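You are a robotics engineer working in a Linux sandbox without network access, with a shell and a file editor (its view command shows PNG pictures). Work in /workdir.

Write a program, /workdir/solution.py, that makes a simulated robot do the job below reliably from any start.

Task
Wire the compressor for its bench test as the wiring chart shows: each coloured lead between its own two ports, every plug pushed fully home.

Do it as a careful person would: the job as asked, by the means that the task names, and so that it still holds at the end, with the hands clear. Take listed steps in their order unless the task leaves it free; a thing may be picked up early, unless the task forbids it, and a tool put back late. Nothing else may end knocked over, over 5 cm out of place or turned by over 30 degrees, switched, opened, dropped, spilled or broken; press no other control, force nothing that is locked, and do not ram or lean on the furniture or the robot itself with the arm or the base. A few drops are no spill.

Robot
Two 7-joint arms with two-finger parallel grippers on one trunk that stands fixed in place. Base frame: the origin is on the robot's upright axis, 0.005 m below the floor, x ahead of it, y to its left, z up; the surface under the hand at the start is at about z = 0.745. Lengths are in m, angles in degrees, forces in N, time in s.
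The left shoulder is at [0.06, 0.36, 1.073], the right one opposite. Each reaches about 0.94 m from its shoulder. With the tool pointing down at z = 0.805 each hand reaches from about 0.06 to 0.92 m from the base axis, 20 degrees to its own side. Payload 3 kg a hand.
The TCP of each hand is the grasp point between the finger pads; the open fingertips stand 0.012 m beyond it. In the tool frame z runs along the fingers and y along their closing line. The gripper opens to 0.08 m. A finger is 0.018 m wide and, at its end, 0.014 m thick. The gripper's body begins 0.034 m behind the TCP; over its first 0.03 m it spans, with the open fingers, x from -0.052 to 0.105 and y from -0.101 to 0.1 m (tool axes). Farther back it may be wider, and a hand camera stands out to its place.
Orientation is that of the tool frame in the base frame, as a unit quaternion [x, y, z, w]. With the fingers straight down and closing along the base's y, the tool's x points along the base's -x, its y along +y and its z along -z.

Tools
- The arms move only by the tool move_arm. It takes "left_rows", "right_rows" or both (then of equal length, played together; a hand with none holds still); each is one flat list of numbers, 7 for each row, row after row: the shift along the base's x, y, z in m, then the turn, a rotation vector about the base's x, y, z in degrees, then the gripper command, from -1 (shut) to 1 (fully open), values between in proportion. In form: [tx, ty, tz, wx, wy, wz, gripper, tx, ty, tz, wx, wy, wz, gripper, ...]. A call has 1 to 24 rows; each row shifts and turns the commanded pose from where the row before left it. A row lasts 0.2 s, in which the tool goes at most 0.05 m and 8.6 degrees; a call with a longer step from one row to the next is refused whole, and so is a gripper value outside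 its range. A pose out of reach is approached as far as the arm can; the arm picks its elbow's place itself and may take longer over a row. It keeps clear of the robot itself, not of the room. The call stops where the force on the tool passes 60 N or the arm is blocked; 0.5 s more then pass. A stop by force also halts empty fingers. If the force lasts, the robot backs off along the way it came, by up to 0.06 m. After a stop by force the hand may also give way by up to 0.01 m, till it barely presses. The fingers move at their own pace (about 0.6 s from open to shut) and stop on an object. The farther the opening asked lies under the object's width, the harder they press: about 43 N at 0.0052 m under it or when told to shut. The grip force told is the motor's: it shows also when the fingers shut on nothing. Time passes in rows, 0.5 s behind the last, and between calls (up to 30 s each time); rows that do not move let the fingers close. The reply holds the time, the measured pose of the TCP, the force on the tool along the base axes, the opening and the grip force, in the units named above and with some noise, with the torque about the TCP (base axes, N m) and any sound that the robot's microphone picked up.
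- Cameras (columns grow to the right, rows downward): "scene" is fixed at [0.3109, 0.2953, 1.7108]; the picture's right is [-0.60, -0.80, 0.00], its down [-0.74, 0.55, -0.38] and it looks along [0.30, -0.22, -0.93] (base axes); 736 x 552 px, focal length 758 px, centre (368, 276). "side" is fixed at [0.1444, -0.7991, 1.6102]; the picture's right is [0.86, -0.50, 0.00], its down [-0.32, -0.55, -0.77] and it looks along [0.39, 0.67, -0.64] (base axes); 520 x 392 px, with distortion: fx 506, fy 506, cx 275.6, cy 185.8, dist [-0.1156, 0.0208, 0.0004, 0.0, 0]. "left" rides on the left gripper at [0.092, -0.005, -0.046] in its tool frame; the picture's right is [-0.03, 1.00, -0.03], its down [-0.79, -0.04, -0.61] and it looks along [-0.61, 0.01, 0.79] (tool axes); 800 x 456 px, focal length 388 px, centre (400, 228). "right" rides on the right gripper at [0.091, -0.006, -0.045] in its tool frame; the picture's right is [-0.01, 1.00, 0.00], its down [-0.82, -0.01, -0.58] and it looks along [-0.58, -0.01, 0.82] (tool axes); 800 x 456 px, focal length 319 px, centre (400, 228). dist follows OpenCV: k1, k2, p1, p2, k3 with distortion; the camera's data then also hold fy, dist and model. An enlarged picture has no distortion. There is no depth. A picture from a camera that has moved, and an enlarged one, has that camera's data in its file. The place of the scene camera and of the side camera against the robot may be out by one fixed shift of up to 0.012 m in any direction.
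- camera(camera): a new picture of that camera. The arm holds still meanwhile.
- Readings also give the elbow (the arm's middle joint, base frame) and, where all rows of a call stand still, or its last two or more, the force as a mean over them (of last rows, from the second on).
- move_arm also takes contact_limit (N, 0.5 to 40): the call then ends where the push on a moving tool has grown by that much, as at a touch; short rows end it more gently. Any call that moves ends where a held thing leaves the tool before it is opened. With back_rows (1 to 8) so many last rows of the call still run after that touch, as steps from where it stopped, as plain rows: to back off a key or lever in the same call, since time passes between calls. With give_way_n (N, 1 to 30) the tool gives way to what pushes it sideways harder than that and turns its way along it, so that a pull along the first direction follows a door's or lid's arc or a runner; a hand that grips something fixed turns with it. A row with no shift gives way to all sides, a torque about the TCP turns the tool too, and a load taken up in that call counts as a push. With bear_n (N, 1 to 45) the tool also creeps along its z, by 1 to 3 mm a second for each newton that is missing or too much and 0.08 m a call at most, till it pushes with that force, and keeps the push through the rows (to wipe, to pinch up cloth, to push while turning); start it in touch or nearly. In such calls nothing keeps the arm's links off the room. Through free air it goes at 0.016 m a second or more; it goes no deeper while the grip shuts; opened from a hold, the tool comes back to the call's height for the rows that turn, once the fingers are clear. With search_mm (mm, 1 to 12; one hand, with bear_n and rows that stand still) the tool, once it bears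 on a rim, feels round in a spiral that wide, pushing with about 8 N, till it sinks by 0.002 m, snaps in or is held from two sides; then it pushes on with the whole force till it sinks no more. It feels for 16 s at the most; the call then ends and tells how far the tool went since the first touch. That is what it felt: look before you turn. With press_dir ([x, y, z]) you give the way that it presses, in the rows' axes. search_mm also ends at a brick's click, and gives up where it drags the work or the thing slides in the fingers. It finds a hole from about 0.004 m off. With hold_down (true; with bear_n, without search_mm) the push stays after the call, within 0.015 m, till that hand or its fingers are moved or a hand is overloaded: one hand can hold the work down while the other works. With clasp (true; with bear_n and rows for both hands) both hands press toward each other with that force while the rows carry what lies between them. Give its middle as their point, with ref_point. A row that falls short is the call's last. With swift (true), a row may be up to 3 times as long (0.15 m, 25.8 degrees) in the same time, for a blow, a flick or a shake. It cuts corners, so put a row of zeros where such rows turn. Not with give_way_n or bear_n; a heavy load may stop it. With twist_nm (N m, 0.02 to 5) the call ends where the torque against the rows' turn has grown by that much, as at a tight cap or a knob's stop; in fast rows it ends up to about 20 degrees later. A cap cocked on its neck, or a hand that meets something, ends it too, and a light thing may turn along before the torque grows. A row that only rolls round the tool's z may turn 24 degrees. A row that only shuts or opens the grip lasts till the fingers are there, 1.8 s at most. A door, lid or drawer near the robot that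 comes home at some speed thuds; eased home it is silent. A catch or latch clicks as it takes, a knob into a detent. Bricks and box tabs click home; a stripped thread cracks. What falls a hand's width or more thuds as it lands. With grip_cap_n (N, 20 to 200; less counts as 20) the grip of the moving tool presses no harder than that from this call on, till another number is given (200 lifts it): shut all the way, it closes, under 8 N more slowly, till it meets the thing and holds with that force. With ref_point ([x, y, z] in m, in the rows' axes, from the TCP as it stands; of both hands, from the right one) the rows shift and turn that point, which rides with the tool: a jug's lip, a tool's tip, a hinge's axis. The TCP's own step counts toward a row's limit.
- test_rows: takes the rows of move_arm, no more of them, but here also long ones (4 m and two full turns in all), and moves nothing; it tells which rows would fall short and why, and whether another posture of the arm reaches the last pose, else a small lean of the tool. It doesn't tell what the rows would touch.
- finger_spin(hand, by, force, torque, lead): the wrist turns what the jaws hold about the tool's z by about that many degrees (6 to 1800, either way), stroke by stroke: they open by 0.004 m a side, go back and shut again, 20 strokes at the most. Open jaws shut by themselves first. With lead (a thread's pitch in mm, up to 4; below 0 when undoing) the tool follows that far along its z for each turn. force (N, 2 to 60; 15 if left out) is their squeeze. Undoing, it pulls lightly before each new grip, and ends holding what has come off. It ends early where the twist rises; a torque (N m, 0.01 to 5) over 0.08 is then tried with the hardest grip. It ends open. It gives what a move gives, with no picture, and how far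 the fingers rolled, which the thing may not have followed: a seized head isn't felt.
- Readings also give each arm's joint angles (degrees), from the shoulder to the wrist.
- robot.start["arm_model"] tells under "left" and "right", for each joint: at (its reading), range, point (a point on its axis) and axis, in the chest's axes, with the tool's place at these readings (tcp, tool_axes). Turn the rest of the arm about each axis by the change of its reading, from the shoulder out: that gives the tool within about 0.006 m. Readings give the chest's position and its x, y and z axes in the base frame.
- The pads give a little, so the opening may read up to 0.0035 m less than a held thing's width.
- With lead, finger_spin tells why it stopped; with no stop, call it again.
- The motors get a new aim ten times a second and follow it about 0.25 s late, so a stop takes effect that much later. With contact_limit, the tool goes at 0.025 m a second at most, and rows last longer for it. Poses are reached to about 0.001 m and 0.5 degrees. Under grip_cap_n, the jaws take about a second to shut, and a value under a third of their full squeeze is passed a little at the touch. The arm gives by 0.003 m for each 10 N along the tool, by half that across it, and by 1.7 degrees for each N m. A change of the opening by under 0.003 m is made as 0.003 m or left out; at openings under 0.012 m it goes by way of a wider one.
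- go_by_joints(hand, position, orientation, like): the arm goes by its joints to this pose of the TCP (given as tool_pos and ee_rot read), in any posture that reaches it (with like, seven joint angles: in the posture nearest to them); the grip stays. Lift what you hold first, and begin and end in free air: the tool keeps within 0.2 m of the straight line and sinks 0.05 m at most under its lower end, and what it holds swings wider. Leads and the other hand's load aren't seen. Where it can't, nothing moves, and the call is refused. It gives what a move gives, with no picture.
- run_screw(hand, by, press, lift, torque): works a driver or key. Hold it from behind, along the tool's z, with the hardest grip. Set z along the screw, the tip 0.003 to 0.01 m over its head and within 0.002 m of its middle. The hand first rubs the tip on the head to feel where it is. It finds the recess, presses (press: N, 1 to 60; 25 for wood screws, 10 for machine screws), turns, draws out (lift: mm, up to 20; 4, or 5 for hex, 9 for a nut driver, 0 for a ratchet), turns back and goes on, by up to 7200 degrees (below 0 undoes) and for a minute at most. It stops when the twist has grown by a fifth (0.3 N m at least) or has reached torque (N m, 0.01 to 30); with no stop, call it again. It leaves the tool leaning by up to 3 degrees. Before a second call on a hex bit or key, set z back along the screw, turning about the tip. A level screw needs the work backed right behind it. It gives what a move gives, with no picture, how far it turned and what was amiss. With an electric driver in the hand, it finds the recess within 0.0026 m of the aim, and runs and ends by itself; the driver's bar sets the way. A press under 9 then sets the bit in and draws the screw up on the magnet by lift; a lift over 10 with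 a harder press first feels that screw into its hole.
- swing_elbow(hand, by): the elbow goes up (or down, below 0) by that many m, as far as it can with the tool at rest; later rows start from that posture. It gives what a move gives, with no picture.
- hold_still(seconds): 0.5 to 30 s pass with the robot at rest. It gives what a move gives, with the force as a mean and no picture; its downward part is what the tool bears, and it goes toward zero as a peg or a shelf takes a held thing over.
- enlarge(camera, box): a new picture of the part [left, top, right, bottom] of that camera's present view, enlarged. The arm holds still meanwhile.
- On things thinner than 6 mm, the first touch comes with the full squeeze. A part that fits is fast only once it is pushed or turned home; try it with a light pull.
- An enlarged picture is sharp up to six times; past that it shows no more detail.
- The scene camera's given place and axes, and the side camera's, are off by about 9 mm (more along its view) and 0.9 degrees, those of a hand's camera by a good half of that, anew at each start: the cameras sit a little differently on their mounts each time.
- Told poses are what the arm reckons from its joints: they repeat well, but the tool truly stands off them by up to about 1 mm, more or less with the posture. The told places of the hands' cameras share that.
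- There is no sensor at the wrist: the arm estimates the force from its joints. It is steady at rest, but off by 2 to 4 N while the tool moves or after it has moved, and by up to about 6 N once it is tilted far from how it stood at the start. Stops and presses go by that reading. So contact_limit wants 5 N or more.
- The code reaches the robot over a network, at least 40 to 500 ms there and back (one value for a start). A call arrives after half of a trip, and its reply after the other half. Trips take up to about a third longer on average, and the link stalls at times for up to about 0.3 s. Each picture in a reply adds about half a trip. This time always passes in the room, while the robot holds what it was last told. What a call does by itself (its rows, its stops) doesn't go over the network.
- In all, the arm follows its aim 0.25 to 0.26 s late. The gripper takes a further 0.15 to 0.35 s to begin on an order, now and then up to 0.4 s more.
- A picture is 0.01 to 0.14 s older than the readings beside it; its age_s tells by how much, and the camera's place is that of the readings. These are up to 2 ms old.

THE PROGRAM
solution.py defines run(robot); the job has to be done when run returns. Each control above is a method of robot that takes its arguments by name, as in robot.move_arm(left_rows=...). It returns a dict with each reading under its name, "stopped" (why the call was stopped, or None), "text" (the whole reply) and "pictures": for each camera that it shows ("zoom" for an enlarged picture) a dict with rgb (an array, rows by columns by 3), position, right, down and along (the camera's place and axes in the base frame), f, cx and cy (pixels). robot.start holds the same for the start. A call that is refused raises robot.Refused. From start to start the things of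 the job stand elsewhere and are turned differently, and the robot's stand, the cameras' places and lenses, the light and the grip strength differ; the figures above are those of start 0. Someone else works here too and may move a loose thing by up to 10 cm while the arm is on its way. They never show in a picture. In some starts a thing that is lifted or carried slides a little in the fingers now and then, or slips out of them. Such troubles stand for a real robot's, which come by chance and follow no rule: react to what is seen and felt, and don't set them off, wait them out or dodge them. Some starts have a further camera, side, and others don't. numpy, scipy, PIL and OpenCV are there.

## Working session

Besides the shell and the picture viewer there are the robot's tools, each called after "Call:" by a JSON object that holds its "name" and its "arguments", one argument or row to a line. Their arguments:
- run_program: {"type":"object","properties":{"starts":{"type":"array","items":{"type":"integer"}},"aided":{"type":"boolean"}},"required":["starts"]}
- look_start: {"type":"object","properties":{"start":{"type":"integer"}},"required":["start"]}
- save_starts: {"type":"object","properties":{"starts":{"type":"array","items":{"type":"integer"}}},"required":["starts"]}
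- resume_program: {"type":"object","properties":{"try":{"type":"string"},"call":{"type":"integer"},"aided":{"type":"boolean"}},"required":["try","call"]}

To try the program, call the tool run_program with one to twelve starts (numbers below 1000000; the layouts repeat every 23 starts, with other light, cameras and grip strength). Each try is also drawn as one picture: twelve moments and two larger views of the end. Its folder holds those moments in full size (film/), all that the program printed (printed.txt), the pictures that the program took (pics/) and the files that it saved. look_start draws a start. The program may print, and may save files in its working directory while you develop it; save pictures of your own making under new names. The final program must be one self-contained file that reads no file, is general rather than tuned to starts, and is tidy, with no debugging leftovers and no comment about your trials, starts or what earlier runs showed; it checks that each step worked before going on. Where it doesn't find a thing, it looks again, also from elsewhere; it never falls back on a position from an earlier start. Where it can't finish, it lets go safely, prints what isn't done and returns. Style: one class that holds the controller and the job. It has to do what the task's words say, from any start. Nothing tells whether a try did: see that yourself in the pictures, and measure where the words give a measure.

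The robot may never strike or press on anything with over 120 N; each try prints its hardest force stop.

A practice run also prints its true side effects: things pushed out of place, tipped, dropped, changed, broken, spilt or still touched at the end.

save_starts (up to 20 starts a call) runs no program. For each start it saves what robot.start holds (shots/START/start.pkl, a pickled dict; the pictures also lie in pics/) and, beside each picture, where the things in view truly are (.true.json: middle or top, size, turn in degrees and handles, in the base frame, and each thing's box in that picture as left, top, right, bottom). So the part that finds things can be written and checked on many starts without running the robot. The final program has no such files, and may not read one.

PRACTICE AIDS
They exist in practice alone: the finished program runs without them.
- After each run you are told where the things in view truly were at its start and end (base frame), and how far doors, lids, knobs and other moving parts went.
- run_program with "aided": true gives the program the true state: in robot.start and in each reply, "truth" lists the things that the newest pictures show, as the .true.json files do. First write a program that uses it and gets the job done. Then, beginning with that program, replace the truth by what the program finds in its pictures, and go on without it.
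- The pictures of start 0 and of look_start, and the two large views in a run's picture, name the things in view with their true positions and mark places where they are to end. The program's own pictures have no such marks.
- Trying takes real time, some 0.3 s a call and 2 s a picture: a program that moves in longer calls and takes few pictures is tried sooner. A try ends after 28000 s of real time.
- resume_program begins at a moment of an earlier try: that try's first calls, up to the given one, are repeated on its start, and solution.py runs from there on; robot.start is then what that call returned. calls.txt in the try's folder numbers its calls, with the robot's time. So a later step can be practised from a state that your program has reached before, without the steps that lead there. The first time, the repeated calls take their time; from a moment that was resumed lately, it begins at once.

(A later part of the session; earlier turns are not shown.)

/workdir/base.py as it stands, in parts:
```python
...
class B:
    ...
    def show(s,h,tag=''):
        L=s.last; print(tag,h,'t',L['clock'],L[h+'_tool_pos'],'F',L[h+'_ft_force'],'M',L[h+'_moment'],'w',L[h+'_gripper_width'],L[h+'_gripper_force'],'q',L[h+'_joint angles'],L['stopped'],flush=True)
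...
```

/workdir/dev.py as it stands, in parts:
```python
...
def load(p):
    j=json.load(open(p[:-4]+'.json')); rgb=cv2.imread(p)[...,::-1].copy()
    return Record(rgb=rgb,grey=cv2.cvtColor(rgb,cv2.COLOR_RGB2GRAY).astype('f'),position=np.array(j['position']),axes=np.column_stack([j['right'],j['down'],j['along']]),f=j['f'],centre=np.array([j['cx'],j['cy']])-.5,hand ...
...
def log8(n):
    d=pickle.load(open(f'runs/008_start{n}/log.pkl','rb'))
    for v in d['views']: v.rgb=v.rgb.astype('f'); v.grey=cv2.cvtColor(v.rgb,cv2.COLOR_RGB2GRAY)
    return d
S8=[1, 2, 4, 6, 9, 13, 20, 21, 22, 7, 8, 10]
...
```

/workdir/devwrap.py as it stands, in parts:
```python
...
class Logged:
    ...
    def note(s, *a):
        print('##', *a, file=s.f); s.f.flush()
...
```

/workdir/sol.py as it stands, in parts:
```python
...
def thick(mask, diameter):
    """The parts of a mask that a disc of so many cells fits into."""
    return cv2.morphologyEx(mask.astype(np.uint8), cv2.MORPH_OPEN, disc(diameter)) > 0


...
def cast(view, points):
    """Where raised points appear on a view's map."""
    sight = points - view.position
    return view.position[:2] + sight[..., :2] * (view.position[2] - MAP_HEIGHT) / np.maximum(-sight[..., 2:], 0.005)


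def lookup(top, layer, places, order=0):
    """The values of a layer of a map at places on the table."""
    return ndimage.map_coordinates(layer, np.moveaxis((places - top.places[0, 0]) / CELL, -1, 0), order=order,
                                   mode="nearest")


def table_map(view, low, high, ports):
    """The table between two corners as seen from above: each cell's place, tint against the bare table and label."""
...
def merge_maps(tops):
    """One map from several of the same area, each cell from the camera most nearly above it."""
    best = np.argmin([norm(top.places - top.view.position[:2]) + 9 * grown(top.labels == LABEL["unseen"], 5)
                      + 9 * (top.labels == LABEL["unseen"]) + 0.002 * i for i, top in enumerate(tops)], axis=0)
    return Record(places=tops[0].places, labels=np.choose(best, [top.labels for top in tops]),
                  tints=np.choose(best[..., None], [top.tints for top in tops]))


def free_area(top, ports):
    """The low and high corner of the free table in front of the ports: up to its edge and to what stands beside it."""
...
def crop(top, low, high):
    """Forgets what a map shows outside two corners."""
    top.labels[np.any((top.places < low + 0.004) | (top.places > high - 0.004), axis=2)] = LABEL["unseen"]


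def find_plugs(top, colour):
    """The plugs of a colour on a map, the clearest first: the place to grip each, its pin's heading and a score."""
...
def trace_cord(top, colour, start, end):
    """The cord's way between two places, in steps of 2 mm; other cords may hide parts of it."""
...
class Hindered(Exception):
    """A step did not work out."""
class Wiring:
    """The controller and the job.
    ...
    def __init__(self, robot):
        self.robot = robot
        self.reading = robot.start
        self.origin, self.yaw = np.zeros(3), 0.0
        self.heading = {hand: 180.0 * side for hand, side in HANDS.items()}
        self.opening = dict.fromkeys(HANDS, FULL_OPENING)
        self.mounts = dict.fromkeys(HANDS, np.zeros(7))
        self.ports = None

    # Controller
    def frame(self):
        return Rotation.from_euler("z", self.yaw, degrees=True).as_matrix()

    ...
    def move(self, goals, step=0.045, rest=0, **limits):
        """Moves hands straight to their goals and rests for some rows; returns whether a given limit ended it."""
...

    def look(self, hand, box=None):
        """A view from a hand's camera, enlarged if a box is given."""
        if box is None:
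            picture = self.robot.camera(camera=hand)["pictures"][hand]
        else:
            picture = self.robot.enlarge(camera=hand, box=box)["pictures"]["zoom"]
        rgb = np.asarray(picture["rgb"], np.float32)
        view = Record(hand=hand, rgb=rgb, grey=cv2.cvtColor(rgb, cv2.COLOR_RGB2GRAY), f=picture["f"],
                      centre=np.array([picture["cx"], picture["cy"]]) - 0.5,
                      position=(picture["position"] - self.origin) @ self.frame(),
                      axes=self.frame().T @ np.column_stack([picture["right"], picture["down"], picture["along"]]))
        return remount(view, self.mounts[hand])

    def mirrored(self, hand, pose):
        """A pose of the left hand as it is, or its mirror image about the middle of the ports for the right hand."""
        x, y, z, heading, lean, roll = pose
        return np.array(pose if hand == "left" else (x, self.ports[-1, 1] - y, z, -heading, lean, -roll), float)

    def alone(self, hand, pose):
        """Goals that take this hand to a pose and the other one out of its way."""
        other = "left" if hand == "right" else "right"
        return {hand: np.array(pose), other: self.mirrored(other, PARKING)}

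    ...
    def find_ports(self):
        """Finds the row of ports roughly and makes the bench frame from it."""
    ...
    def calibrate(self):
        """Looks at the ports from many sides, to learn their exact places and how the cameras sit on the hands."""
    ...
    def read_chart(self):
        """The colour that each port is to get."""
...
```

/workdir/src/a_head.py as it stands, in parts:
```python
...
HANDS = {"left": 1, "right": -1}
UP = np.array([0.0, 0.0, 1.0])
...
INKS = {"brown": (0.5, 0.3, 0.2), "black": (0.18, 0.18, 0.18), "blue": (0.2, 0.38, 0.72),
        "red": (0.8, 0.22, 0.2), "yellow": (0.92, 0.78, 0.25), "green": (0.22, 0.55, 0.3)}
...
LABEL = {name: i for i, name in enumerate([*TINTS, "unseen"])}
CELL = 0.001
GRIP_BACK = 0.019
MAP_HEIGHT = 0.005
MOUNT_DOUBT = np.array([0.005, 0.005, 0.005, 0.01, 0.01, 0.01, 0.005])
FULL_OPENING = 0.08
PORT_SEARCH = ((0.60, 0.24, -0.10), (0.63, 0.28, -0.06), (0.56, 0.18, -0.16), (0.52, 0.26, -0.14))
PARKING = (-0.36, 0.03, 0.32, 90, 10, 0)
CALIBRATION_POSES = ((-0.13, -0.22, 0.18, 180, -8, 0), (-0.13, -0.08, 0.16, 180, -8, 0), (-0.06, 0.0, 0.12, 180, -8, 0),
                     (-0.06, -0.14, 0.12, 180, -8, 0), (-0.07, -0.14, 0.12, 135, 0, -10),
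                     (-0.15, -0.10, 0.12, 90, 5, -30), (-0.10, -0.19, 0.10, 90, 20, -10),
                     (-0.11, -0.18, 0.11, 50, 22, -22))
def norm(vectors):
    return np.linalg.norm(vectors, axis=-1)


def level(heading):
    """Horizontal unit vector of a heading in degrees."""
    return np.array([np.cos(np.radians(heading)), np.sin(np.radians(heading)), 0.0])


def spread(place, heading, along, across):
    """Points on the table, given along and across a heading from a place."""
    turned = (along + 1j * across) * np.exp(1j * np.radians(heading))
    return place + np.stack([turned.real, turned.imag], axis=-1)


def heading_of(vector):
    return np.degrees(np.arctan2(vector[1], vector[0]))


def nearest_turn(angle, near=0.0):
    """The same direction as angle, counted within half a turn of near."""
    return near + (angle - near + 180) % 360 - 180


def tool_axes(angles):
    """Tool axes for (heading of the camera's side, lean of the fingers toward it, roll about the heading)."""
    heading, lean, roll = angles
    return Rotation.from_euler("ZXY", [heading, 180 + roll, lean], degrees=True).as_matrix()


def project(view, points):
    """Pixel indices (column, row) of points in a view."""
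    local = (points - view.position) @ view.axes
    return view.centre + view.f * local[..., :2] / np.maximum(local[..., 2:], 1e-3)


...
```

View /workdir/v/a.png

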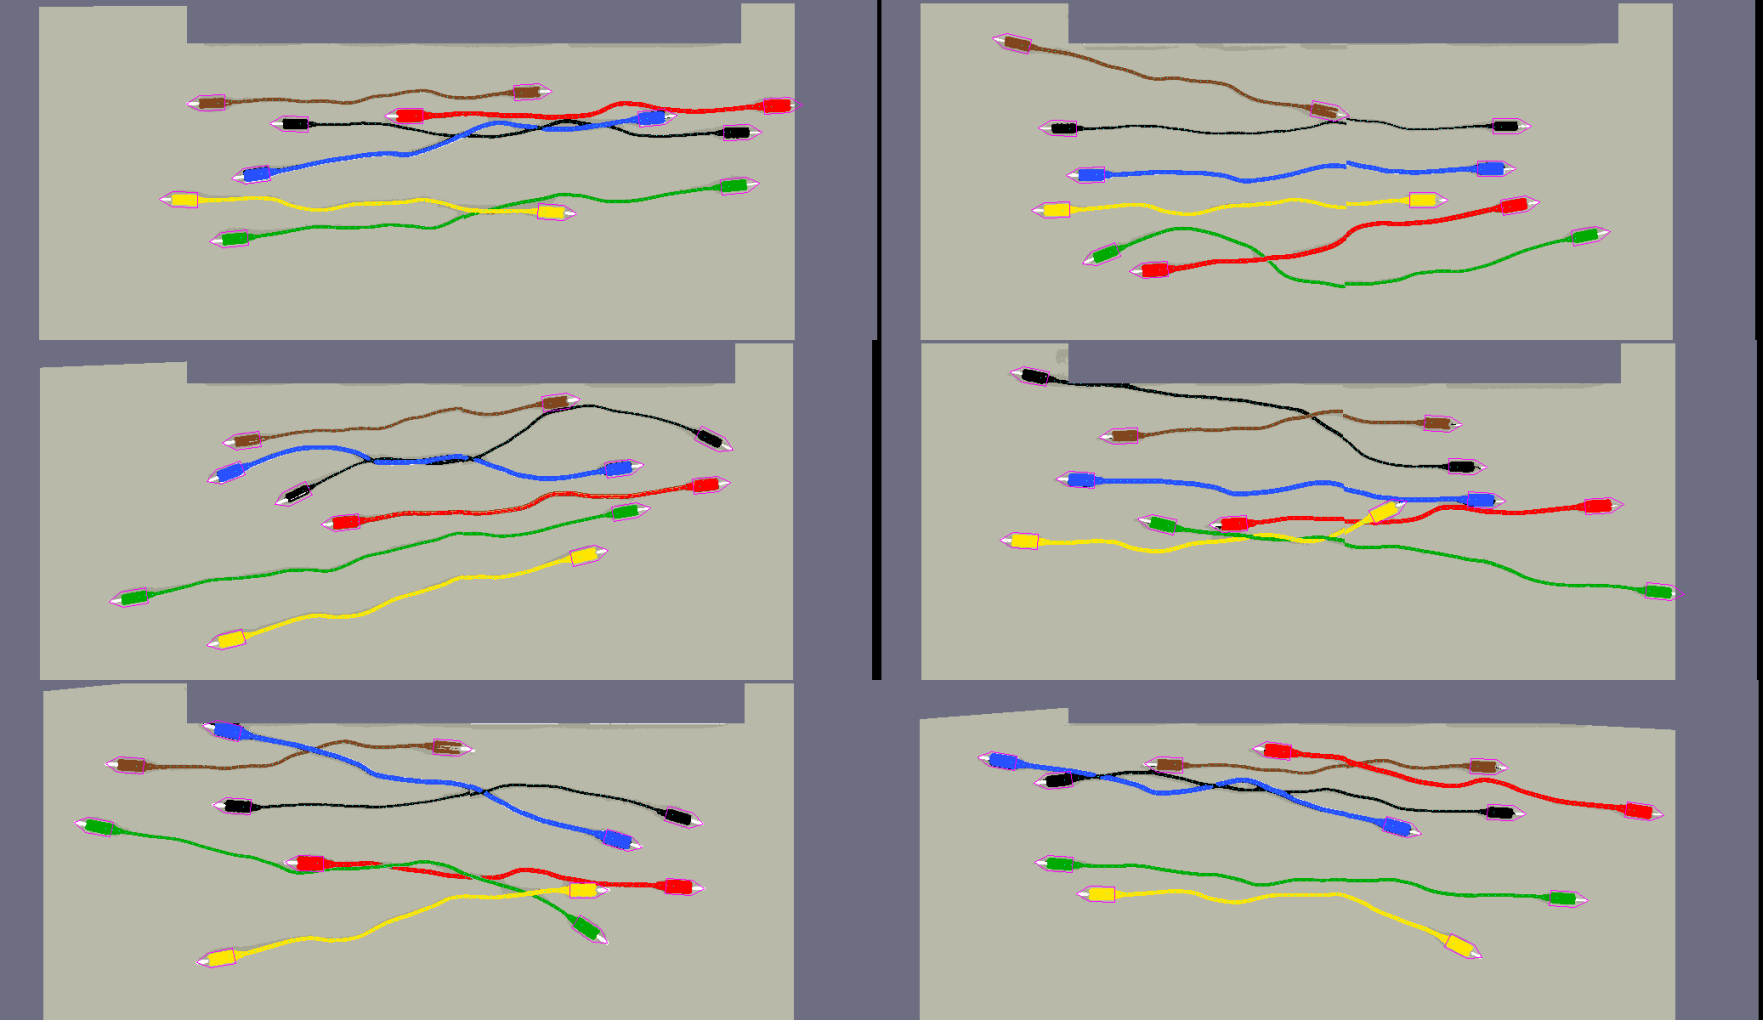

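```bash
cd /workdir && python3 - <<'E'
s=open('/workdir/src/a_head.py').read()
s=s.replace('GRIP_BACK = 0.019\n','''GRIP_BACK = 0.019
PLUG_RADIUS = 0.0065
PIN_LENGTH = 0.016
PLUG_LEAN = 20
CARRY_HEIGHT = 0.08
TRAVEL_HEIGHT = 0.14
HOVER = 0.075
WRIST_REACH = 0.70
''')
s=s.replace('CALIBRATION_POSES','SURVEY_POSE = (-0.19, -0.04, 0.42, 0, 24, 0)\nCALIBRATION_POSES',1)
s=s.replace('def project(','''def raised(pose, height):
    """The same pose at another height."""
    return np.array([*pose[:2], height, *pose[3:]])


def project(''',1)
open('/workdir/src/a_head.py','w').write(s)
s=open('/workdir/src/d_map.py').read()
s=s.replace("tints=np.choose(best[..., None], [top.tints for top in tops]))","tints=np.choose(best[..., None], [top.tints for top in tops]), views=[top.view for top in tops])")
open('/workdir/src/d_map.py','w').write(s)
s=open('/workdir/src/m_control.py').read()
s=s.replace('''        self.ports = None
''','''        self.ports = self.colours = self.area = None
        self.home = set()
        self.failures = []
        self.shifts = dict.fromkeys(INKS, 0)
        self.last_colour = None
''')
s=s.replace('''                      axes=self.frame().T @ np.column_stack([picture["right"], picture["down"], picture["along"]]))
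''','''                      axes=self.frame().T @ np.column_stack([picture["right"], picture["down"], picture["along"]]),
                      fingers=placed(finger_outlines(self.reading[hand + "_gripper_width"], 0.003), self.pose(hand)))
''')
s=s.replace('''    def look(self''','''    def reach(self, hand, goal, tolerance=0.0005):
        """Corrects a hand that is about at its goal till it is there."""
        for _ in range(3):
            miss = self.pose(hand) - goal
            if norm(miss[:3]) < tolerance and norm(miss[3:]) < 0.7:
                return
            if norm(miss[:3]) > 0.02 or norm(miss[3:]) > 15:
                break
            self.move({hand: goal})
        miss = self.pose(hand) - goal
        if norm(miss[:3]) > 0.003 or norm(miss[3:]) > 3:
            raise Hindered(f"the {hand} hand fell short")

    def grip(self, hand, opening):
        """Drives the fingers to an opening; returns the width at which they stand."""
        self.opening[hand] = opening
        self.move({hand: self.pose(hand)}, rest=1)
        return self.reading[hand + "_gripper_width"]

    def force(self, hand):
        return self.reading[hand + "_ft_force"] @ self.frame()

    def shoulder(self, hand):
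        point = np.add(self.robot.start["chest position"], self.robot.start["arm_model"][hand]["point"][0])
        return (point - self.origin) @ self.frame()

    def stretch(self, hand, pose):
        """How far from the shoulder the wrist has to be for a pose."""
        pointing = tool_axes(pose[3:])[:, 2]
        span = pose[:3] - 0.207 * pointing - self.shoulder(hand)
        return np.hypot(span @ pointing, norm(np.cross(span, pointing)) - 0.088)

    def headings(self, hand, place, margin):
        """The least and the greatest heading that the wrist's last joint allows above a place."""
        middle = heading_of(place[:2] - self.shoulder(hand)[:2]) + 135 * HANDS[hand]
        return middle - 164 + margin, middle + 164 - margin

    def look(self''',1)
s+='''
    def feel_table(self):
        """Touches the bare table with each hand and moves the frame's origin to its height."""
        top = self.survey()
        room = room_around(top)
        heights = []
        for hand in HANDS:
            pose = self.mirrored(hand, (-0.3, -0.1, 0.03, 90, PLUG_LEAN, 0))
            cost = norm(top.places - pose[:2]) + 20 * np.maximum(0.05 - room, 0) + ~self.open_ground(top.places)
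            pose[:2] = top.places.reshape(-1, 2)[cost.argmin()]
            self.opening[hand] = 0.02
            self.move(self.alone(hand, raised(pose, TRAVEL_HEIGHT)))
            self.move({hand: pose})
            if not self.move({hand: raised(pose, 0)}, step=0.002, contact_limit=7):
                raise Hindered("the table is not where the ports suggest")
            heights.append(placed(finger_outlines(self.opening[hand]), self.pose(hand))[..., 2].min())
            self.move({hand: raised(pose, TRAVEL_HEIGHT)})
        self.origin = self.origin + np.mean(heights) * UP
        self.ports = self.ports - np.mean(heights) * UP

    def survey(self):
        """A map of the table in front of the ports, from above with both hands' cameras."""
        self.opening = dict.fromkeys(HANDS, FULL_OPENING)
        self.move({hand: self.mirrored(hand, SURVEY_POSE) for hand in HANDS}, rest=2)
        low, high = np.array([-0.47, self.ports[-1, 1] - 0.2]), np.array([0.05, 0.26])
        tops = []
        for hand in HANDS:
            whole = self.look(hand)
            for strip in ((-0.22, 0.03), (-0.46, -0.2)):
                corners = np.array([self.mirrored(hand, (x, y, 0, 0, 0, 0))[:3] for x in strip for y in (-0.31, 0.26)])
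                pixels = np.clip(project(whole, corners), 0, whole.grey.shape[::-1]).astype(int)
                view = self.look(hand, pixels.min(axis=0).tolist() + pixels.max(axis=0).tolist())
                tops.append(table_map(view, low, high, self.ports))
        top = merge_maps(tops)
        self.area = free_area(top, self.ports)
        crop(top, *self.area)
        return top
'''
open('/workdir/src/m_control.py','w').write(s)
E
cat > src/e_hand.py <<'E'


def room_around(top):
    """Each cell's distance from the nearest lead."""
    return cv2.distanceTransform((~thick(top.labels < len(INKS), 2)).astype(np.uint8), cv2.DIST_L2, 5) * CELL


def clutter(top, grasp):
    """The square millimetres of other cords beside a grasp, of cords over it, and of other plugs under its fingers."""
    reach = grasp.opening / 2 + 0.016
    along, across = np.mgrid[-0.025:0.04:CELL, -reach - 0.01:reach + 0.01:CELL]
    labels = lookup(top, top.labels, spread(grasp.place, grasp.heading, along, across))
    foreign = thick((labels < len(INKS)) & ((labels != LABEL[grasp.colour]) | (np.abs(across) > 0.009)), 2)
    fingers = (np.abs(along) < 0.013) & (np.abs(across) < reach)
    middle = np.abs(across) < 0.005
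    return (np.sum(foreign & fingers & ~middle), np.sum(foreign & fingers & middle),
            np.sum(thick(foreign, 10) & fingers))


def finger_outlines(opening, margin=0.0):
    """The corners of each finger in the tool's frame."""
    profile = [(-margin, 0.0125 + margin), (0.014 + margin, 0.0125 + margin), (0.026 + margin, -0.022),
               (0.027 + margin, -0.034), (-margin, -0.034)]
    return np.array([[(x * (0.01 + margin), side * (opening / 2 + y), z) for x in (-1, 1) for y, z in profile]
                     for side in (-1, 1)])


def hand_outline(opening):
    """Points on the fingers, under the gripper's body and under the camera, in the tool's frame."""
    body = np.mgrid[-0.025:0.026:0.01, -0.102:0.103:0.006, -0.034:0:1]
    bracket = np.mgrid[-0.055:0.121:0.007, -0.025:0.026:0.01, -0.034:0:1]
    return np.vstack([*finger_outlines(opening), body.reshape(3, -1).T, bracket.reshape(3, -1).T])


def placed(points, pose):
    """Points of the tool's frame when the tool has this pose."""
    return pose[:3] + points @ tool_axes(pose[3:]).T


def grasp_pose(grasp):
    """The pose in which the fingers shut: their tips as low as the grasp wants, but clear of the table."""
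    axes = tool_axes((grasp.heading + grasp.turn, grasp.lean, grasp.roll))
    depths = -finger_outlines(grasp.opening) @ axes[2]
    height = max(depths.max() + 0.0005, grasp.tip_height - 0.0125 * axes[2, 2])
    sideways = (height - PLUG_RADIUS) * np.tan(np.radians(grasp.roll))
    place = spread(grasp.place, grasp.heading + grasp.turn, 0, -sideways)
    return np.array([*place, height, grasp.heading + grasp.turn, grasp.lean, grasp.roll])
E
cat > src/n_plan.py <<'E'

    # Deciding what to do next

    def find_lead(self, top, colour):
        """A lead's two ends, for its left and its right port, and the way of its cord; None if it doesn't show."""
        plugs = find_plugs(top, colour)
        ends = []
        for side, port in zip((1, -1), np.flatnonzero(np.equal(self.colours, colour))):
            view = min(top.views, key=lambda view: abs(view.position[1] - self.ports[port, 1]))
            seat = cast(view, self.ports[port] - GRIP_BACK * level(0))
            loose = [plug for plug in plugs if abs(nearest_turn(plug.heading)) > 15
                     or np.any(np.abs(plug.place - seat) > (0.015, 0.006))]
            ends.append(Record(colour=colour, port=port, side=side, seated=len(loose) < len(plugs), place=seat,
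                               heading=None))
            plugs = loose
        loose = [end for end in ends if not end.seated]
        plugs = plugs[:len(loose)]
        while len(plugs) < len(loose):
            known = [thing.place for thing in plugs + [end for end in ends if end.seated]] or [ends[0].place]
            hidden = cord_end(top, colour, known[0])
            if hidden is None:
                return None
            plugs.append(Record(place=hidden, heading=None))
        for end, plug in zip(loose, sorted(plugs, key=lambda plug: -plug.place[1])):
            end.place = plug.place
            end.heading = None if plug.heading is None else nearest_turn(plug.heading, 90 * end.side)
        if loose:
            way = trace_cord(top, colour, ends[0].place, ends[1].place)
            ends[0].way, ends[1].way = way, way[::-1]
        ends[0].other, ends[1].other = ends[1], ends[0]
        return ends

    def open_ground(self, places):
        """Whether a hand can work at these places with any heading."""
        low, high = self.area
        return np.all((places > low + (0.05, 0.135)) & (places < (-0.125, high[1] - 0.135)), axis=-1)

    def fits(self, grasp, taken):
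        """Whether the arm reaches a grasp, and the hand stays clear of the bench and the plugs in the taken ports."""
        pose = grasp_pose(grasp)
        least, greatest = self.headings(grasp.hand, pose, 8)
        if not least < pose[3] < greatest or self.stretch(grasp.hand, pose) > WRIST_REACH:
            return False
        x, y, z = placed(hand_outline(grasp.opening), pose).T
        beyond_ports = np.maximum(y, self.ports[-1, 1] - y)
        above_ports = z - self.ports[:, 2].max()
        beside_plugs = np.abs(y[:, None] - self.ports[taken, 1]).min(axis=1, initial=1)
        return self.mirrored(grasp.hand, pose)[1] > -0.45 and not np.any(
            (y < self.area[0][1] + 0.005) | (y > self.area[1][1] - 0.012)
            | (x > 0.085) & (beyond_ports < 0.09)
            | (x > -0.003) & (beyond_ports < 0.035) & (above_ports < 0.025)
            | (x > -0.05) & (beside_plugs < 0.012) & (above_ports < 0.012))

    def port_pose(self, port, pose=None):
        """The pose in which a plug, picked up from the table in the usual way, is home in a port."""
        above = grasp_pose(plug_grasp(None, Record(colour=None, place=np.zeros(2), heading=0)))[2] - PLUG_RADIUS
        return np.array([*self.ports[port] + (-GRIP_BACK, 0, above), 0, PLUG_LEAN, 0])

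    def hands_for(self, port):
        """The hands that can serve a port, the nearer first."""
        pose = self.port_pose(port)
        near, far = sorted(HANDS, key=lambda hand: self.stretch(hand, pose))
        return [near, far] if self.stretch(far, pose) < WRIST_REACH - 0.015 else [near]

    def bad_luck(self, grasp):
        """How often a grasp about there has failed."""
        return sum(failed.colour == grasp.colour and norm(failed.place - grasp.place) < 0.015 for failed in self.failures)

    def plugging_grasp(self, top, end, taken):
        """A grasp from which a loose plug can go straight into its port; None if it doesn't lie fit for one."""
        if end.heading is not None:
            for hand in self.hands_for(end.port):
                grasp = plug_grasp(hand, end)
                if self.fits(grasp, taken) and sum(clutter(top, grasp)) < 12 and self.bad_luck(grasp) < 2:
                    return grasp
        return None

    def shifting_grasp(self, top, end, taken):
        """The best grasp, on a plug or on the cord, by which to draw an end out into the open, and its cost."""
        options = []
        length = 0.002 * len(end.way)
        for plug, behind in ((end, 0), (end.other, length)):
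            if plug.heading is not None:
                options += [Record(place=plug.place, heading=plug.heading, behind=behind, on_plug=True, lean=lean,
                                   roll=roll, opening=0.024, tip_height=0.004)
                            for lean, roll in ((0, 0), (12, 0), (-8, 0), (0, 5), (0, -5), (0, 9), (0, -9))]
        for i in range(18 if end.heading is not None else 8, len(end.way) - (50 if end.other.seated else 18), 4):
            options.append(Record(place=end.way[i], heading=heading_of(end.way[i - 4] - end.way[i + 4]),
                                  behind=0.002 * i, on_plug=False, lean=0, roll=0, opening=0.014, tip_height=0))
        best = None, np.inf
        for option in options:
            option.colour = end.colour
            beside, over, plugs = clutter(top, option)
            cost = (option.behind + 0.4 * self.bad_luck(option) + plugs / 30 + over / 60
                    + (beside / 600 if option.on_plug else 0.1 + beside / 60))
            if option.on_plug and beside + over < 12:
                option.tip_height = 0.002
            for hand, turn in itertools.product(HANDS, (0, 180, -180)):
                grasp = Record(**vars(option), hand=hand, turn=turn)
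                total = cost + 0.01 * abs(turn) / 180 + 0.1 * max(0, -self.mirrored(hand, grasp_pose(grasp))[1] - 0.2)
                if total < best[1] and self.fits(grasp, taken):
                    best = grasp, total
        return best

    def resting_pose(self, top, end, grasp):
        """Where to put a shifting grasp down, so that the end comes to lie in the open before its port."""
        spots = top.places[::8, ::8].reshape(-1, 2)
        pose = grasp_pose(Record(**{**vars(grasp), "roll": 0}))
        spots = spots[self.open_ground(spots)]
        poses = [np.array([*spot, *pose[2:]]) for spot in spots]
        spots = spots[[self.stretch(grasp.hand, each) < WRIST_REACH - 0.04 and self.mirrored(grasp.hand, each)[1] > -0.42
                       for each in poses]]
        room = room_around(top)
        pull = norm(end.place - spots) + 1e-6
        plugs = spots + (end.place - spots) * np.minimum(grasp.behind / pull, 1)[:, None]
        wish = np.array([-0.25, self.ports[end.port, 1] + 0.06 * end.side])
        rest = 0.002 * len(end.way) - grasp.behind
        cost = (norm(plugs - wish) + 0.2 * norm(spots - grasp.place) + 4 * np.maximum(plugs[:, 0] + 0.15, 0)
                + 10 * np.maximum(0.045 - lookup(top, room, spots), 0)
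                + 4 * np.maximum(0.05 - lookup(top, room, plugs), 0) + 5 * np.maximum(grasp.behind + 0.05 - pull, 0))
        if end.other.seated:
            cost += 50 * np.maximum(norm(spots - end.other.place + (0.04, 0)) - (rest - 0.08), 0)
        elif rest > 0.01:
            cost += 0.7 * np.maximum(norm(spots - end.other.place) - rest, 0)
        pose[:2] = spots[cost.argmin()]
        if grasp.behind == 0:
            heading = nearest_turn(heading_of(pose[:2] - end.other.place), 90 * end.side)
            heading = min((np.clip(heading, *self.headings(hand, pose, 30)) for hand in self.hands_for(end.port)),
                          key=lambda possible: abs(possible - heading))
        else:
            toward = heading_of(end.place - pose[:2]) + (180 if grasp.on_plug else 0)
            heading = nearest_turn(toward, grasp.heading)
        pose[3] = np.clip(heading + grasp.turn, *self.headings(grasp.hand, pose, 12))
        return pose

    def next_step(self, top, leads):
        """The grasp to make next and what to do with it; None if nothing can be done."""
        taken = [end.port for ends in leads for end in ends if end.seated]
        unwired = [ends for ends in leads if not all(end.seated for end in ends)]
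        unwired.sort(key=lambda ends: (not any(end.seated for end in ends), ends[0].colour != self.last_colour,
                                       -ends[0].way[:, 0].mean()))
        for patience, ends in itertools.product((0.9, 3), unwired):
            loose = [end for end in ends if not end.seated]
            loose.sort(key=lambda end: norm(end.other.place - self.ports[end.port, :2]))
            grasps = [self.plugging_grasp(top, end, taken) for end in loose]
            if not (any(grasps) and self.shifts[ends[0].colour] >= 5):
                shifts = [(*self.shifting_grasp(top, end, taken), end) for end, grasp in zip(loose, grasps) if not grasp]
                grasp, cost, end = min(shifts, key=lambda shift: shift[1], default=(None, np.inf, None))
                if cost < patience:
                    return grasp, self.shift, self.resting_pose(top, end, grasp)
            for end, grasp in zip(loose, grasps):
                if grasp:
                    return grasp, self.plug_in, end.port
        return None
E
cat >> src/d_map.py <<'E'


def cord_end(top, colour, start):
    """The visible place of a cord that lies farthest from start; None if the cord doesn't show."""
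    _, pieces, sizes, _ = cv2.connectedComponentsWithStats(thick(top.labels == LABEL[colour], 2).astype(np.uint8))
    places = top.places[(pieces > 0) & (sizes[pieces, cv2.CC_STAT_AREA] > 60)]
    return places[norm(places - start).argmax()] if len(places) else None
E
cat >> src/e_hand.py <<'E'


def plug_grasp(hand, end):
    """The grasp for plugging in: leaning toward the pin, with the camera on the pin's side."""
    return Record(hand=hand, colour=end.colour, place=end.place, heading=end.heading, on_plug=True, turn=0,
                  lean=PLUG_LEAN, roll=0, opening=0.026, tip_height=0)
E
cat > src/o_act.py <<'E'

    # Handling the leads

    def close_up(self, hand, place):
        top = table_map(self.look(hand), place - 0.09, place + 0.09, self.ports)
        crop(top, *self.area)
        return top

    def pick(self, grasp):
        """Looks at a grasp from close by, corrects it, makes it and lifts."""
        hand = grasp.hand
        self.move(self.alone(hand, raised(grasp_pose(grasp), TRAVEL_HEIGHT)))
        self.move({hand: raised(grasp_pose(grasp), HOVER)}, rest=1)
        top = self.close_up(hand, grasp.place)
        if grasp.on_plug:
            found = [(plug.place, plug.heading) for plug in find_plugs(top, grasp.colour)]
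        else:
            found = cord_near(top, grasp)
        found = [(place, nearest_turn(heading, grasp.heading)) for place, heading in found
                 if norm(place - grasp.place) < 0.012 and abs(nearest_turn(heading - grasp.heading)) < 20]
        if not found:
            raise Hindered(f"the {grasp.colour} lead is no longer where it was")
        grasp.place, grasp.heading = found[0]
        pose = grasp_pose(grasp)
        self.opening[hand] = grasp.opening
        self.move({hand: raised(pose, pose[2] + 0.035)}, rest=2)
        self.reach(hand, raised(pose, pose[2] + 0.035), 0.001)
        self.move({hand: pose}, step=0.004, contact_limit=8)
        if self.pose(hand)[2] > pose[2] + 0.003:
            raise Hindered(f"something is in the way of the fingers at the {grasp.colour} lead")
        self.grip(hand, 0)
        self.check_hold(grasp)
        self.look(hand)
        self.carry(grasp, raised(pose, CARRY_HEIGHT))

    def check_hold(self, grasp):
        least, greatest = (0.009, 0.0155) if grasp.on_plug else (0.0008, 0.006)
        if not least < self.reading[grasp.hand + "_gripper_width"] < greatest:
            raise Hindered(f"the {grasp.colour} lead is not in the fingers")

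    def carry(self, grasp, goal):
        """Moves what is held, never pulling hard on its cord."""
        caught = self.move({grasp.hand: goal}, contact_limit=12)
        self.check_hold(grasp)
        if caught:
            raise Hindered(f"the {grasp.colour} lead is caught")

    def let_go(self, hand):
        """Opens the fingers a little and lifts the hand straight up."""
        self.grip(hand, max(self.opening[hand], 0.022))
        self.move({hand: raised(self.pose(hand), max(TRAVEL_HEIGHT, self.pose(hand)[2]))}, step=0.02)

    def shift(self, grasp, pose):
        self.shifts[grasp.colour] += 1
        self.carry(grasp, raised(pose, 0.05))
        self.move({grasp.hand: raised(pose, pose[2] + 0.001)}, step=0.004, contact_limit=8)
        self.let_go(grasp.hand)

    def plug_in(self, grasp, port):
        hand, home = grasp.hand, self.port_pose(port)
        before = home - [PIN_LENGTH + 0.008, 0, 0, 0, 0, 0]
        self.carry(grasp, raised(before, CARRY_HEIGHT))
        self.carry(grasp, before)
        self.reach(hand, before)
        self.look(hand)
        self.move({hand: home}, step=0.002, contact_limit=8)
        if home[0] - self.pose(hand)[0] > 0.009:
            self.move({hand: self.pose(hand)}, rest=3, bear_n=12, search_mm=6, press_dir=self.frame()[:, 0].tolist())
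        for _ in range(12):
            if "snap" in str(self.reading.get("heard")) or self.force(hand)[0] < -45:
                break
            self.move({hand: self.pose(hand) + [0.002, 0, 0, 0, 0, 0]}, rest=1)
        snapped = "snap" in str(self.reading.get("heard"))
        self.robot.note('pushed', snapped, ((self.pose(hand) - home)[:3] * 1000).round(1), self.force(hand))
        self.move({hand: self.pose(hand) + [0.00015 * self.force(hand)[0], 0, 0, 0, 0, 0]})
        if not snapped:
            self.move({hand: before}, step=0.004)
            raise Hindered(f"the {grasp.colour} plug did not go home")
        self.home.add(port)
        self.let_go(hand)

    def recover(self, hand):
        """Lays down what the hand may hold, away from the boxes, and lifts the hand clear."""
        pose = self.pose(hand)
        if self.opening[hand] == 0 and self.reading[hand + "_gripper_width"] > 0.0008 and pose[2] > 0.025:
            self.move({hand: raised(pose, CARRY_HEIGHT)}, contact_limit=10)
            self.move({hand: np.array([min(pose[0], -0.16), pose[1], 0.05, *pose[3:]])}, contact_limit=10)
            self.move({hand: raised(self.pose(hand), 0.018)}, step=0.004, contact_limit=8)
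        self.let_go(hand)

    def wire(self):
        self.find_ports()
        self.colours = self.read_chart()
        self.calibrate()
        self.feel_table()
        for _ in range(45):
            top = self.survey()
            leads = [ends for ends in (self.find_lead(top, colour) for colour in INKS) if ends]
            step = self.next_step(top, leads)
            if step is None:
                break
            grasp, action, aim = step
            self.last_colour = grasp.colour
            try:
                self.pick(grasp)
                action(grasp, aim)
            except Hindered as trouble:
                print(trouble)
                self.robot.note('TROUBLE', trouble)
                self.failures.append(grasp)
                self.recover(grasp.hand)
E
cat >> src/d_map.py <<'E'


def cord_near(top, grasp):
    """The place and heading of the cord right at a grasp, in a list that is empty if the cord doesn't show there."""
    cells = top.places[(top.labels == LABEL[grasp.colour]) & (norm(top.places - grasp.place) < 0.014)]
    if len(cells) < 25:
        return []
    direction = np.linalg.eigh(np.cov(cells.T))[1][:, 1]
    return [(cells.mean(axis=0), heading_of(sign * direction)) for sign in (1, -1)]
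E
cat > devrun.py <<'E'
PAL = np.array([(130,70,30),(0,0,0),(40,80,255),(255,0,0),(255,230,0),(0,170,0),(255,255,255),(255,140,80),(185,185,170),(165,165,150),(110,110,130)],'u1')
class Dev(Wiring):
    count = 0
    def next_step(s, top, leads):
        t = time.time(); step = Wiring.next_step(s, top, leads); s.count += 1
        im = np.ascontiguousarray(PAL[top.labels][::-1, ::-1]); hi = top.places[-1, -1]
        px = lambda p: tuple(((hi - p[:2])[::-1] * 1000).round().astype(int).tolist())
        for ends in leads:
            for e in ends:
                if e.seated: cv2.circle(im, px(e.place + (.03, 0)), 5, (0, 255, 0) if e.port in s.home else (255, 0, 0), -1)
                elif e.heading is None: cv2.circle(im, px(e.place), 12, (255, 0, 255), 1)
                else: cv2.line(im, px(spread(e.place, e.heading, .02, 0)), px(spread(e.place, e.heading, .036, 0)), (255, 0, 255), 2)
        txt = '%d none' % s.count
        if step:
            g, act, aim = step
            txt = '%d %s %s %s %s' % (s.count, act.__name__, g.colour, g.hand, 'plug' if g.on_plug else 'cord')
            r = g.opening / 2 + .014
            cv2.polylines(im, [np.array([px(q) for q in spread(g.place, g.heading, np.array([-.01, .01, .01, -.01]), np.array([r, r, -r, -r]))])], True, (0, 255, 255), 2)
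            cv2.arrowedLine(im, px(g.place), px(aim if np.ndim(aim) else s.ports[aim]), (0, 255, 255), 1, tipLength=.05)
            s.robot.note('STEP', txt, 'at', g.place.round(3), 'hd %.0f turn %d lean %d roll %d behind %.2f' % (g.heading, g.turn, g.lean, g.roll, getattr(g, 'behind', 0)), '->', np.round(aim, 3), 'cpu %.1f' % (time.time() - t))
        cv2.putText(im, txt, (60, im.shape[0] - 12), 0, 1, (0, 0, 0), 2)
        cv2.imwrite('map%02d.png' % s.count, im[..., ::-1])
        state = {k: v for k, v in vars(s).items() if k not in ('robot', 'reading')}
        import gzip
        pickle.dump((state, top.labels, top.places[0, 0], [v.position for v in top.views], s.robot.n), gzip.open('state%02d.pkl' % s.count, 'wb'))
        return step
    def pick(s, g):
        p, h = g.place.copy(), g.heading
        try: return Wiring.pick(s, g)
        finally: s.robot.note('refit', ((g.place - p) * 1000).round(1), round(g.heading - h, 1))
def run(robot):
    w = Dev(Logged(robot))
    try: w.wire()
    finally: w.robot.note('END home', len(w.home), 'steps', w.count, 'port z', None if w.ports is None else w.ports[:, 2].mean().round(4))
E
cat > mk.sh <<'E'
#!/bin/sh
cd /workdir; ./build.sh; cat sol.py devwrap.py devrun.py > solution.py; python3 -c "import solution"
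E
chmod +x mk.sh; ./mk.sh
cat > t8.py <<'E'
from dev import *
from sol import *
import time
st=pickle.load(open('shots/0/start.pkl','rb'))
for n in S8:
    d=log8(n); V=[v for i,v in enumerate(d['views']) if i%3]; P=d['ports']
    for v in V: v.fingers=placed(finger_outlines(.08,.003),d['poses'][v.hand])
    w=Wiring(Record(start=st)); w.origin=np.array([.79,.33,.74]); w.ports=P; w.colours=d['col']
    top=merge_maps([table_map(v,np.array([-.47,P[-1,1]-.2]),np.array([.05,.26]),P) for v in V])
    w.area=free_area(top,P); crop(top,*w.area); t=time.time()
    leads=[w.find_lead(top,c) for c in INKS]
    g,a,aim=w.next_step(top,leads)
    print(n,a.__name__,g.colour,g.hand,g.on_plug,grasp_pose(g).round(3),np.round(aim,3),round(time.time()-t,1),' '.join(''.join('R' if w.plugging_grasp(top,e,[]) else '%.2f,'%w.shifting_grasp(top,e,[])[1] for e in es) for es in leads))
E
python3 t8.py
```

```text
1 shift brown left True [-0.072  0.007  0.015 92.     0.    -5.   ] [ -0.246   0.052   0.014 114.567   0.      0.   ] 1.6 0.00,0.22, 0.14,0.05, 0.02,0.37, 0.22,0.65, R0.18, R0.01,
2 shift brown right True [  -0.081   -0.257    0.016 -102.       0.       5.   ] [ -0.31   -0.176   0.016 -25.118   0.      0.   ] 1.5 0.48,0.12, 0.00,0.00, RR RR R0.18, RR
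4 shift brown left True [-0.069 -0.036  0.016 97.     0.    -5.   ] [ -0.174  -0.014   0.016 111.679   0.      0.   ] 1.6 0.09,0.45, R0.51, 0.00,0.00, RR RR R0.14,
6 shift black right True [ -0.1    -0.419   0.015 -91.      0.      5.   ] [  -0.27    -0.458    0.014 -117.363    0.       0.   ] 1.5 0.00,0.00, 0.52,0.00, R0.25, 0.22,0.01, R0.38, 0.02,0.15,
9 shift brown left True [ -0.051   0.102   0.014 266.      0.      0.   ] [ -0.238   0.056   0.014 289.977   0.      0.   ] 1.6 0.01,0.38, 0.00,0.00, 0.47,R 0.10,R R0.24, 0.01,R
13 shift brown left True [-0.052 -0.084  0.016 88.     0.    -5.   ] [ -0.246   0.052   0.016 111.322   0.      0.   ] 1.6 0.17,0.24, 0.26,0.00, 0.01,0.13, inf,inf, RR RR
20 shift blue left True [ -0.012   0.114   0.015 267.     12.      0.   ] [ -0.254   0.03    0.015 286.958  12.      0.   ] 1.4 0.03,0.40, 0.52,0.00, 0.01,0.48, RR 0.01,R R0.01,
21 shift brown right True [ -0.044  -0.437   0.017 -90.      0.      9.   ] [ -0.318  -0.231   0.014 -31.383   0.      0.   ] 1.3 0.00,0.00, 0.22,0.01, 0.00,0.16, 0.17,R R0.14, R0.01,
22 shift brown left True [ -0.017   0.098   0.015 266.     12.      0.   ] [ -0.166   0.063   0.015 290.063  12.      0.   ] 1.3 0.01,0.02, 0.24,0.01, R0.26, 0.24,0.01, 0.01,R R0.14,
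7 shift brown left True [-0.058 -0.014  0.015 90.     0.    -5.   ] [ -0.262   0.039   0.014 115.787   0.      0.   ] 1.3 0.00,0.13, 0.00,0.01, R0.17, 0.20,R 0.09,0.20, 0.01,R
8 shift brown right True [  -0.049   -0.294    0.017 -110.       0.       9.   ] [ -0.31   -0.211   0.014 -28.87    0.      0.   ] 1.3 0.39,0.02, 0.18,0.01, 0.00,0.47, R0.16, R0.11, 0.14,0.15,
10 shift black left True [-0.041 -0.048  0.017 89.     0.    -9.   ] [ -0.318  -0.129   0.014 121.728   0.      0.   ] 1.4 0.00,0.03, 0.00,0.01, R0.03, 0.17,R R0.24, R0.01,
```

Call:
{"name": "run_program", "arguments": {
  "starts": [2,7]
}}

```text
start 2: the program crashed; ended at 688 s after 356 calls; force stops 1, the hardest at 87 N; side effects: black test lead is still touched; picture: runs/009_start2/film.png
truly, at the start (base frame, m): brown test lead middle [0.774, 0.25, 0.735]; brown test plug middle [0.823, 0.433, 0.739], turned -22.0 degrees; brown test plug middle [0.725, 0.068, 0.739], turned -20.0 degrees; black test lead middle [0.707, 0.119, 0.735]; black test plug middle [0.72, 0.383, 0.739], turned 2.0 degrees; black test plug middle [0.693, -0.145, 0.739], turned 10.0 degrees; blue test lead middle [0.654, 0.114, 0.735]; blue test plug middle [0.664, 0.353, 0.739], turned 4.0 degrees; blue test plug middle [0.644, -0.125, 0.739], turned 5.0 degrees; red test lead middle [0.571, 0.067, 0.736]; red test plug middle [0.548, 0.285, 0.739], turned 95.0 degrees; red test plug middle [0.601, -0.15, 0.739], turned 10.0 degrees; yellow test lead middle [0.618, 0.176, 0.735]; yellow test plug middle [0.624, 0.395, 0.739], turned -1.0 degrees; yellow test plug middle [0.611, -0.043, 0.739], turned -1.0 degrees; green test lead middle [0.549, 0.058, 0.735]
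truly, at the end (base frame, m): brown test lead middle [0.685, 0.269, 0.739]; brown test plug middle [0.811, 0.406, 0.739], turned -52.0 degrees; brown test plug middle [0.633, 0.099, 0.739], turned -164.0 degrees; black test lead middle [0.677, 0.002, 0.809]; black test plug middle [0.794, 0.129, 0.761], turned 149.0 degrees; black test plug middle [0.782, -0.162, 0.761], turned -50.0 degrees; blue test lead middle [0.652, 0.12, 0.735]; blue test plug middle [0.664, 0.358, 0.739], turned -2.0 degrees; blue test plug middle [0.645, -0.119, 0.739], turned 176.0 degrees; red test lead middle [0.571, 0.067, 0.736]; red test plug middle [0.548, 0.285, 0.739], turned -156.0 degrees; red test plug middle [0.601, -0.15, 0.739], turned 9.0 degrees; yellow test lead middle [0.619, 0.175, 0.735]; yellow test plug middle [0.624, 0.394, 0.739], turned 8.0 degrees; yellow test plug middle [0.631, -0.043, 0.739], turned -171.0 degrees; green test lead middle [0.548, 0.058, 0.735]
something is in the way of the fingers at the brown lead
something is in the way of the fingers at the brown lead
the black lead is caught
the black lead is caught
the black lead is not in the fingers
the black lead is not in the fingers
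the black lead is not in the fingers
the black lead is caught
something is in the way of the fingers at the black lead
something is in the way of the fingers at the black lead
the black lead is not in the fingers
the brown lead is caught
Traceback (most recent call last):
  File "solution.py", line 945, in run
    try: w.wire()
         ~~~~~~^^
  File "solution.py", line 875, in wire
    top = self.survey()
  File "solution.py", line 611, in survey
    self.move({hand: self.mirrored(hand, SURVEY_POSE) for hand in HANDS}, rest=2)
    ~~~~~~~~~^^^^^^^^^^^^^^^^^^^^^^^^^^^^^^^^^^^^^^^^^^^^^^^^^^^^^^^^^^^^^^^^^^^^
  File "solution.py", line 478, in move
    raise Hindered(self.reading["stopped"])
<run_path>.Hindered: stopped in row 2 (right hand): the force on the tool passed its limit at 87 N (the readings are from after the stop); the commanded pose is now the measured one

start 7: the program crashed; ended at 203 s after 125 calls; force stops 0; side effects: none; picture: runs/009_start7/film.png
truly, at the start (base frame, m): brown test lead middle [0.693, 0.149, 0.74]; brown test plug middle [0.706, 0.341, 0.744], turned -5.0 degrees; brown test plug middle [0.68, -0.042, 0.744], turned -4.0 degrees; black test lead middle [0.661, 0.013, 0.739]; black test plug middle [0.67, 0.28, 0.744], turned 12.0 degrees; black test plug middle [0.652, -0.253, 0.744], turned 23.0 degrees; blue test lead middle [0.618, 0.189, 0.74]; blue test plug middle [0.646, 0.429, 0.744], turned 12.0 degrees; blue test plug middle [0.59, -0.051, 0.744], turned 10.0 degrees; red test lead middle [0.57, 0.02, 0.74]; red test plug middle [0.573, 0.242, 0.744], turned 5.0 degrees; red test plug middle [0.567, -0.202, 0.744], turned 9.0 degrees; yellow test lead middle [0.564, 0.177, 0.74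]; yellow test plug middle [0.581, 0.398, 0.744], turned -1.0 degrees; yellow test plug middle [0.547, -0.044, 0.744], turned -1.0 degrees; green test lead middle [0.536, 0.174, 0.739]
truly, at the end (base frame, m): brown test lead middle [0.391, 0.279, 0.74]; brown test plug middle [0.346, 0.464, 0.744], turned 11.0 degrees; brown test plug middle [0.487, 0.12, 0.744], turned -134.0 degrees; black test lead middle [0.66, 0.014, 0.739]; black test plug middle [0.67, 0.28, 0.744], turned 26.0 degrees; black test plug middle [0.652, -0.253, 0.744], turned 121.0 degrees; blue test lead middle [0.618, 0.189, 0.74]; blue test plug middle [0.646, 0.429, 0.744], turned 13.0 degrees; blue test plug middle [0.59, -0.051, 0.744], turned 14.0 degrees; red test lead middle [0.57, 0.02, 0.74]; red test plug middle [0.573, 0.242, 0.744], turned 179.0 degrees; red test plug middle [0.567, -0.202, 0.744], turned 3.0 degrees; yellow test lead middle [0.564, 0.177, 0.74]; yellow test plug middle [0.581, 0.398, 0.744], turned -1.0 degrees; yellow test plug middle [0.547, -0.044, 0.744], turned 0.0 degrees; green test lead middle [0.536, 0.174, 0.739]
something is in the way of the fingers at the brown lead
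Traceback (most recent call last):
  File "solution.py", line 945, in run
    try: w.wire()
         ~~~~~~^^
  File "solution.py", line 875, in wire
    top = self.survey()
  File "solution.py", line 611, in survey
    self.move({hand: self.mirrored(hand, SURVEY_POSE) for hand in HANDS}, rest=2)
    ~~~~~~~~~^^^^^^^^^^^^^^^^^^^^^^^^^^^^^^^^^^^^^^^^^^^^^^^^^^^^^^^^^^^^^^^^^^^^
  File "solution.py", line 478, in move
    raise Hindered(self.reading["stopped"])
<run_path>.Hindered: stopped in row 20 (left hand): the arm was blocked (forearm on something outside); the commanded pose is now the measured one
```

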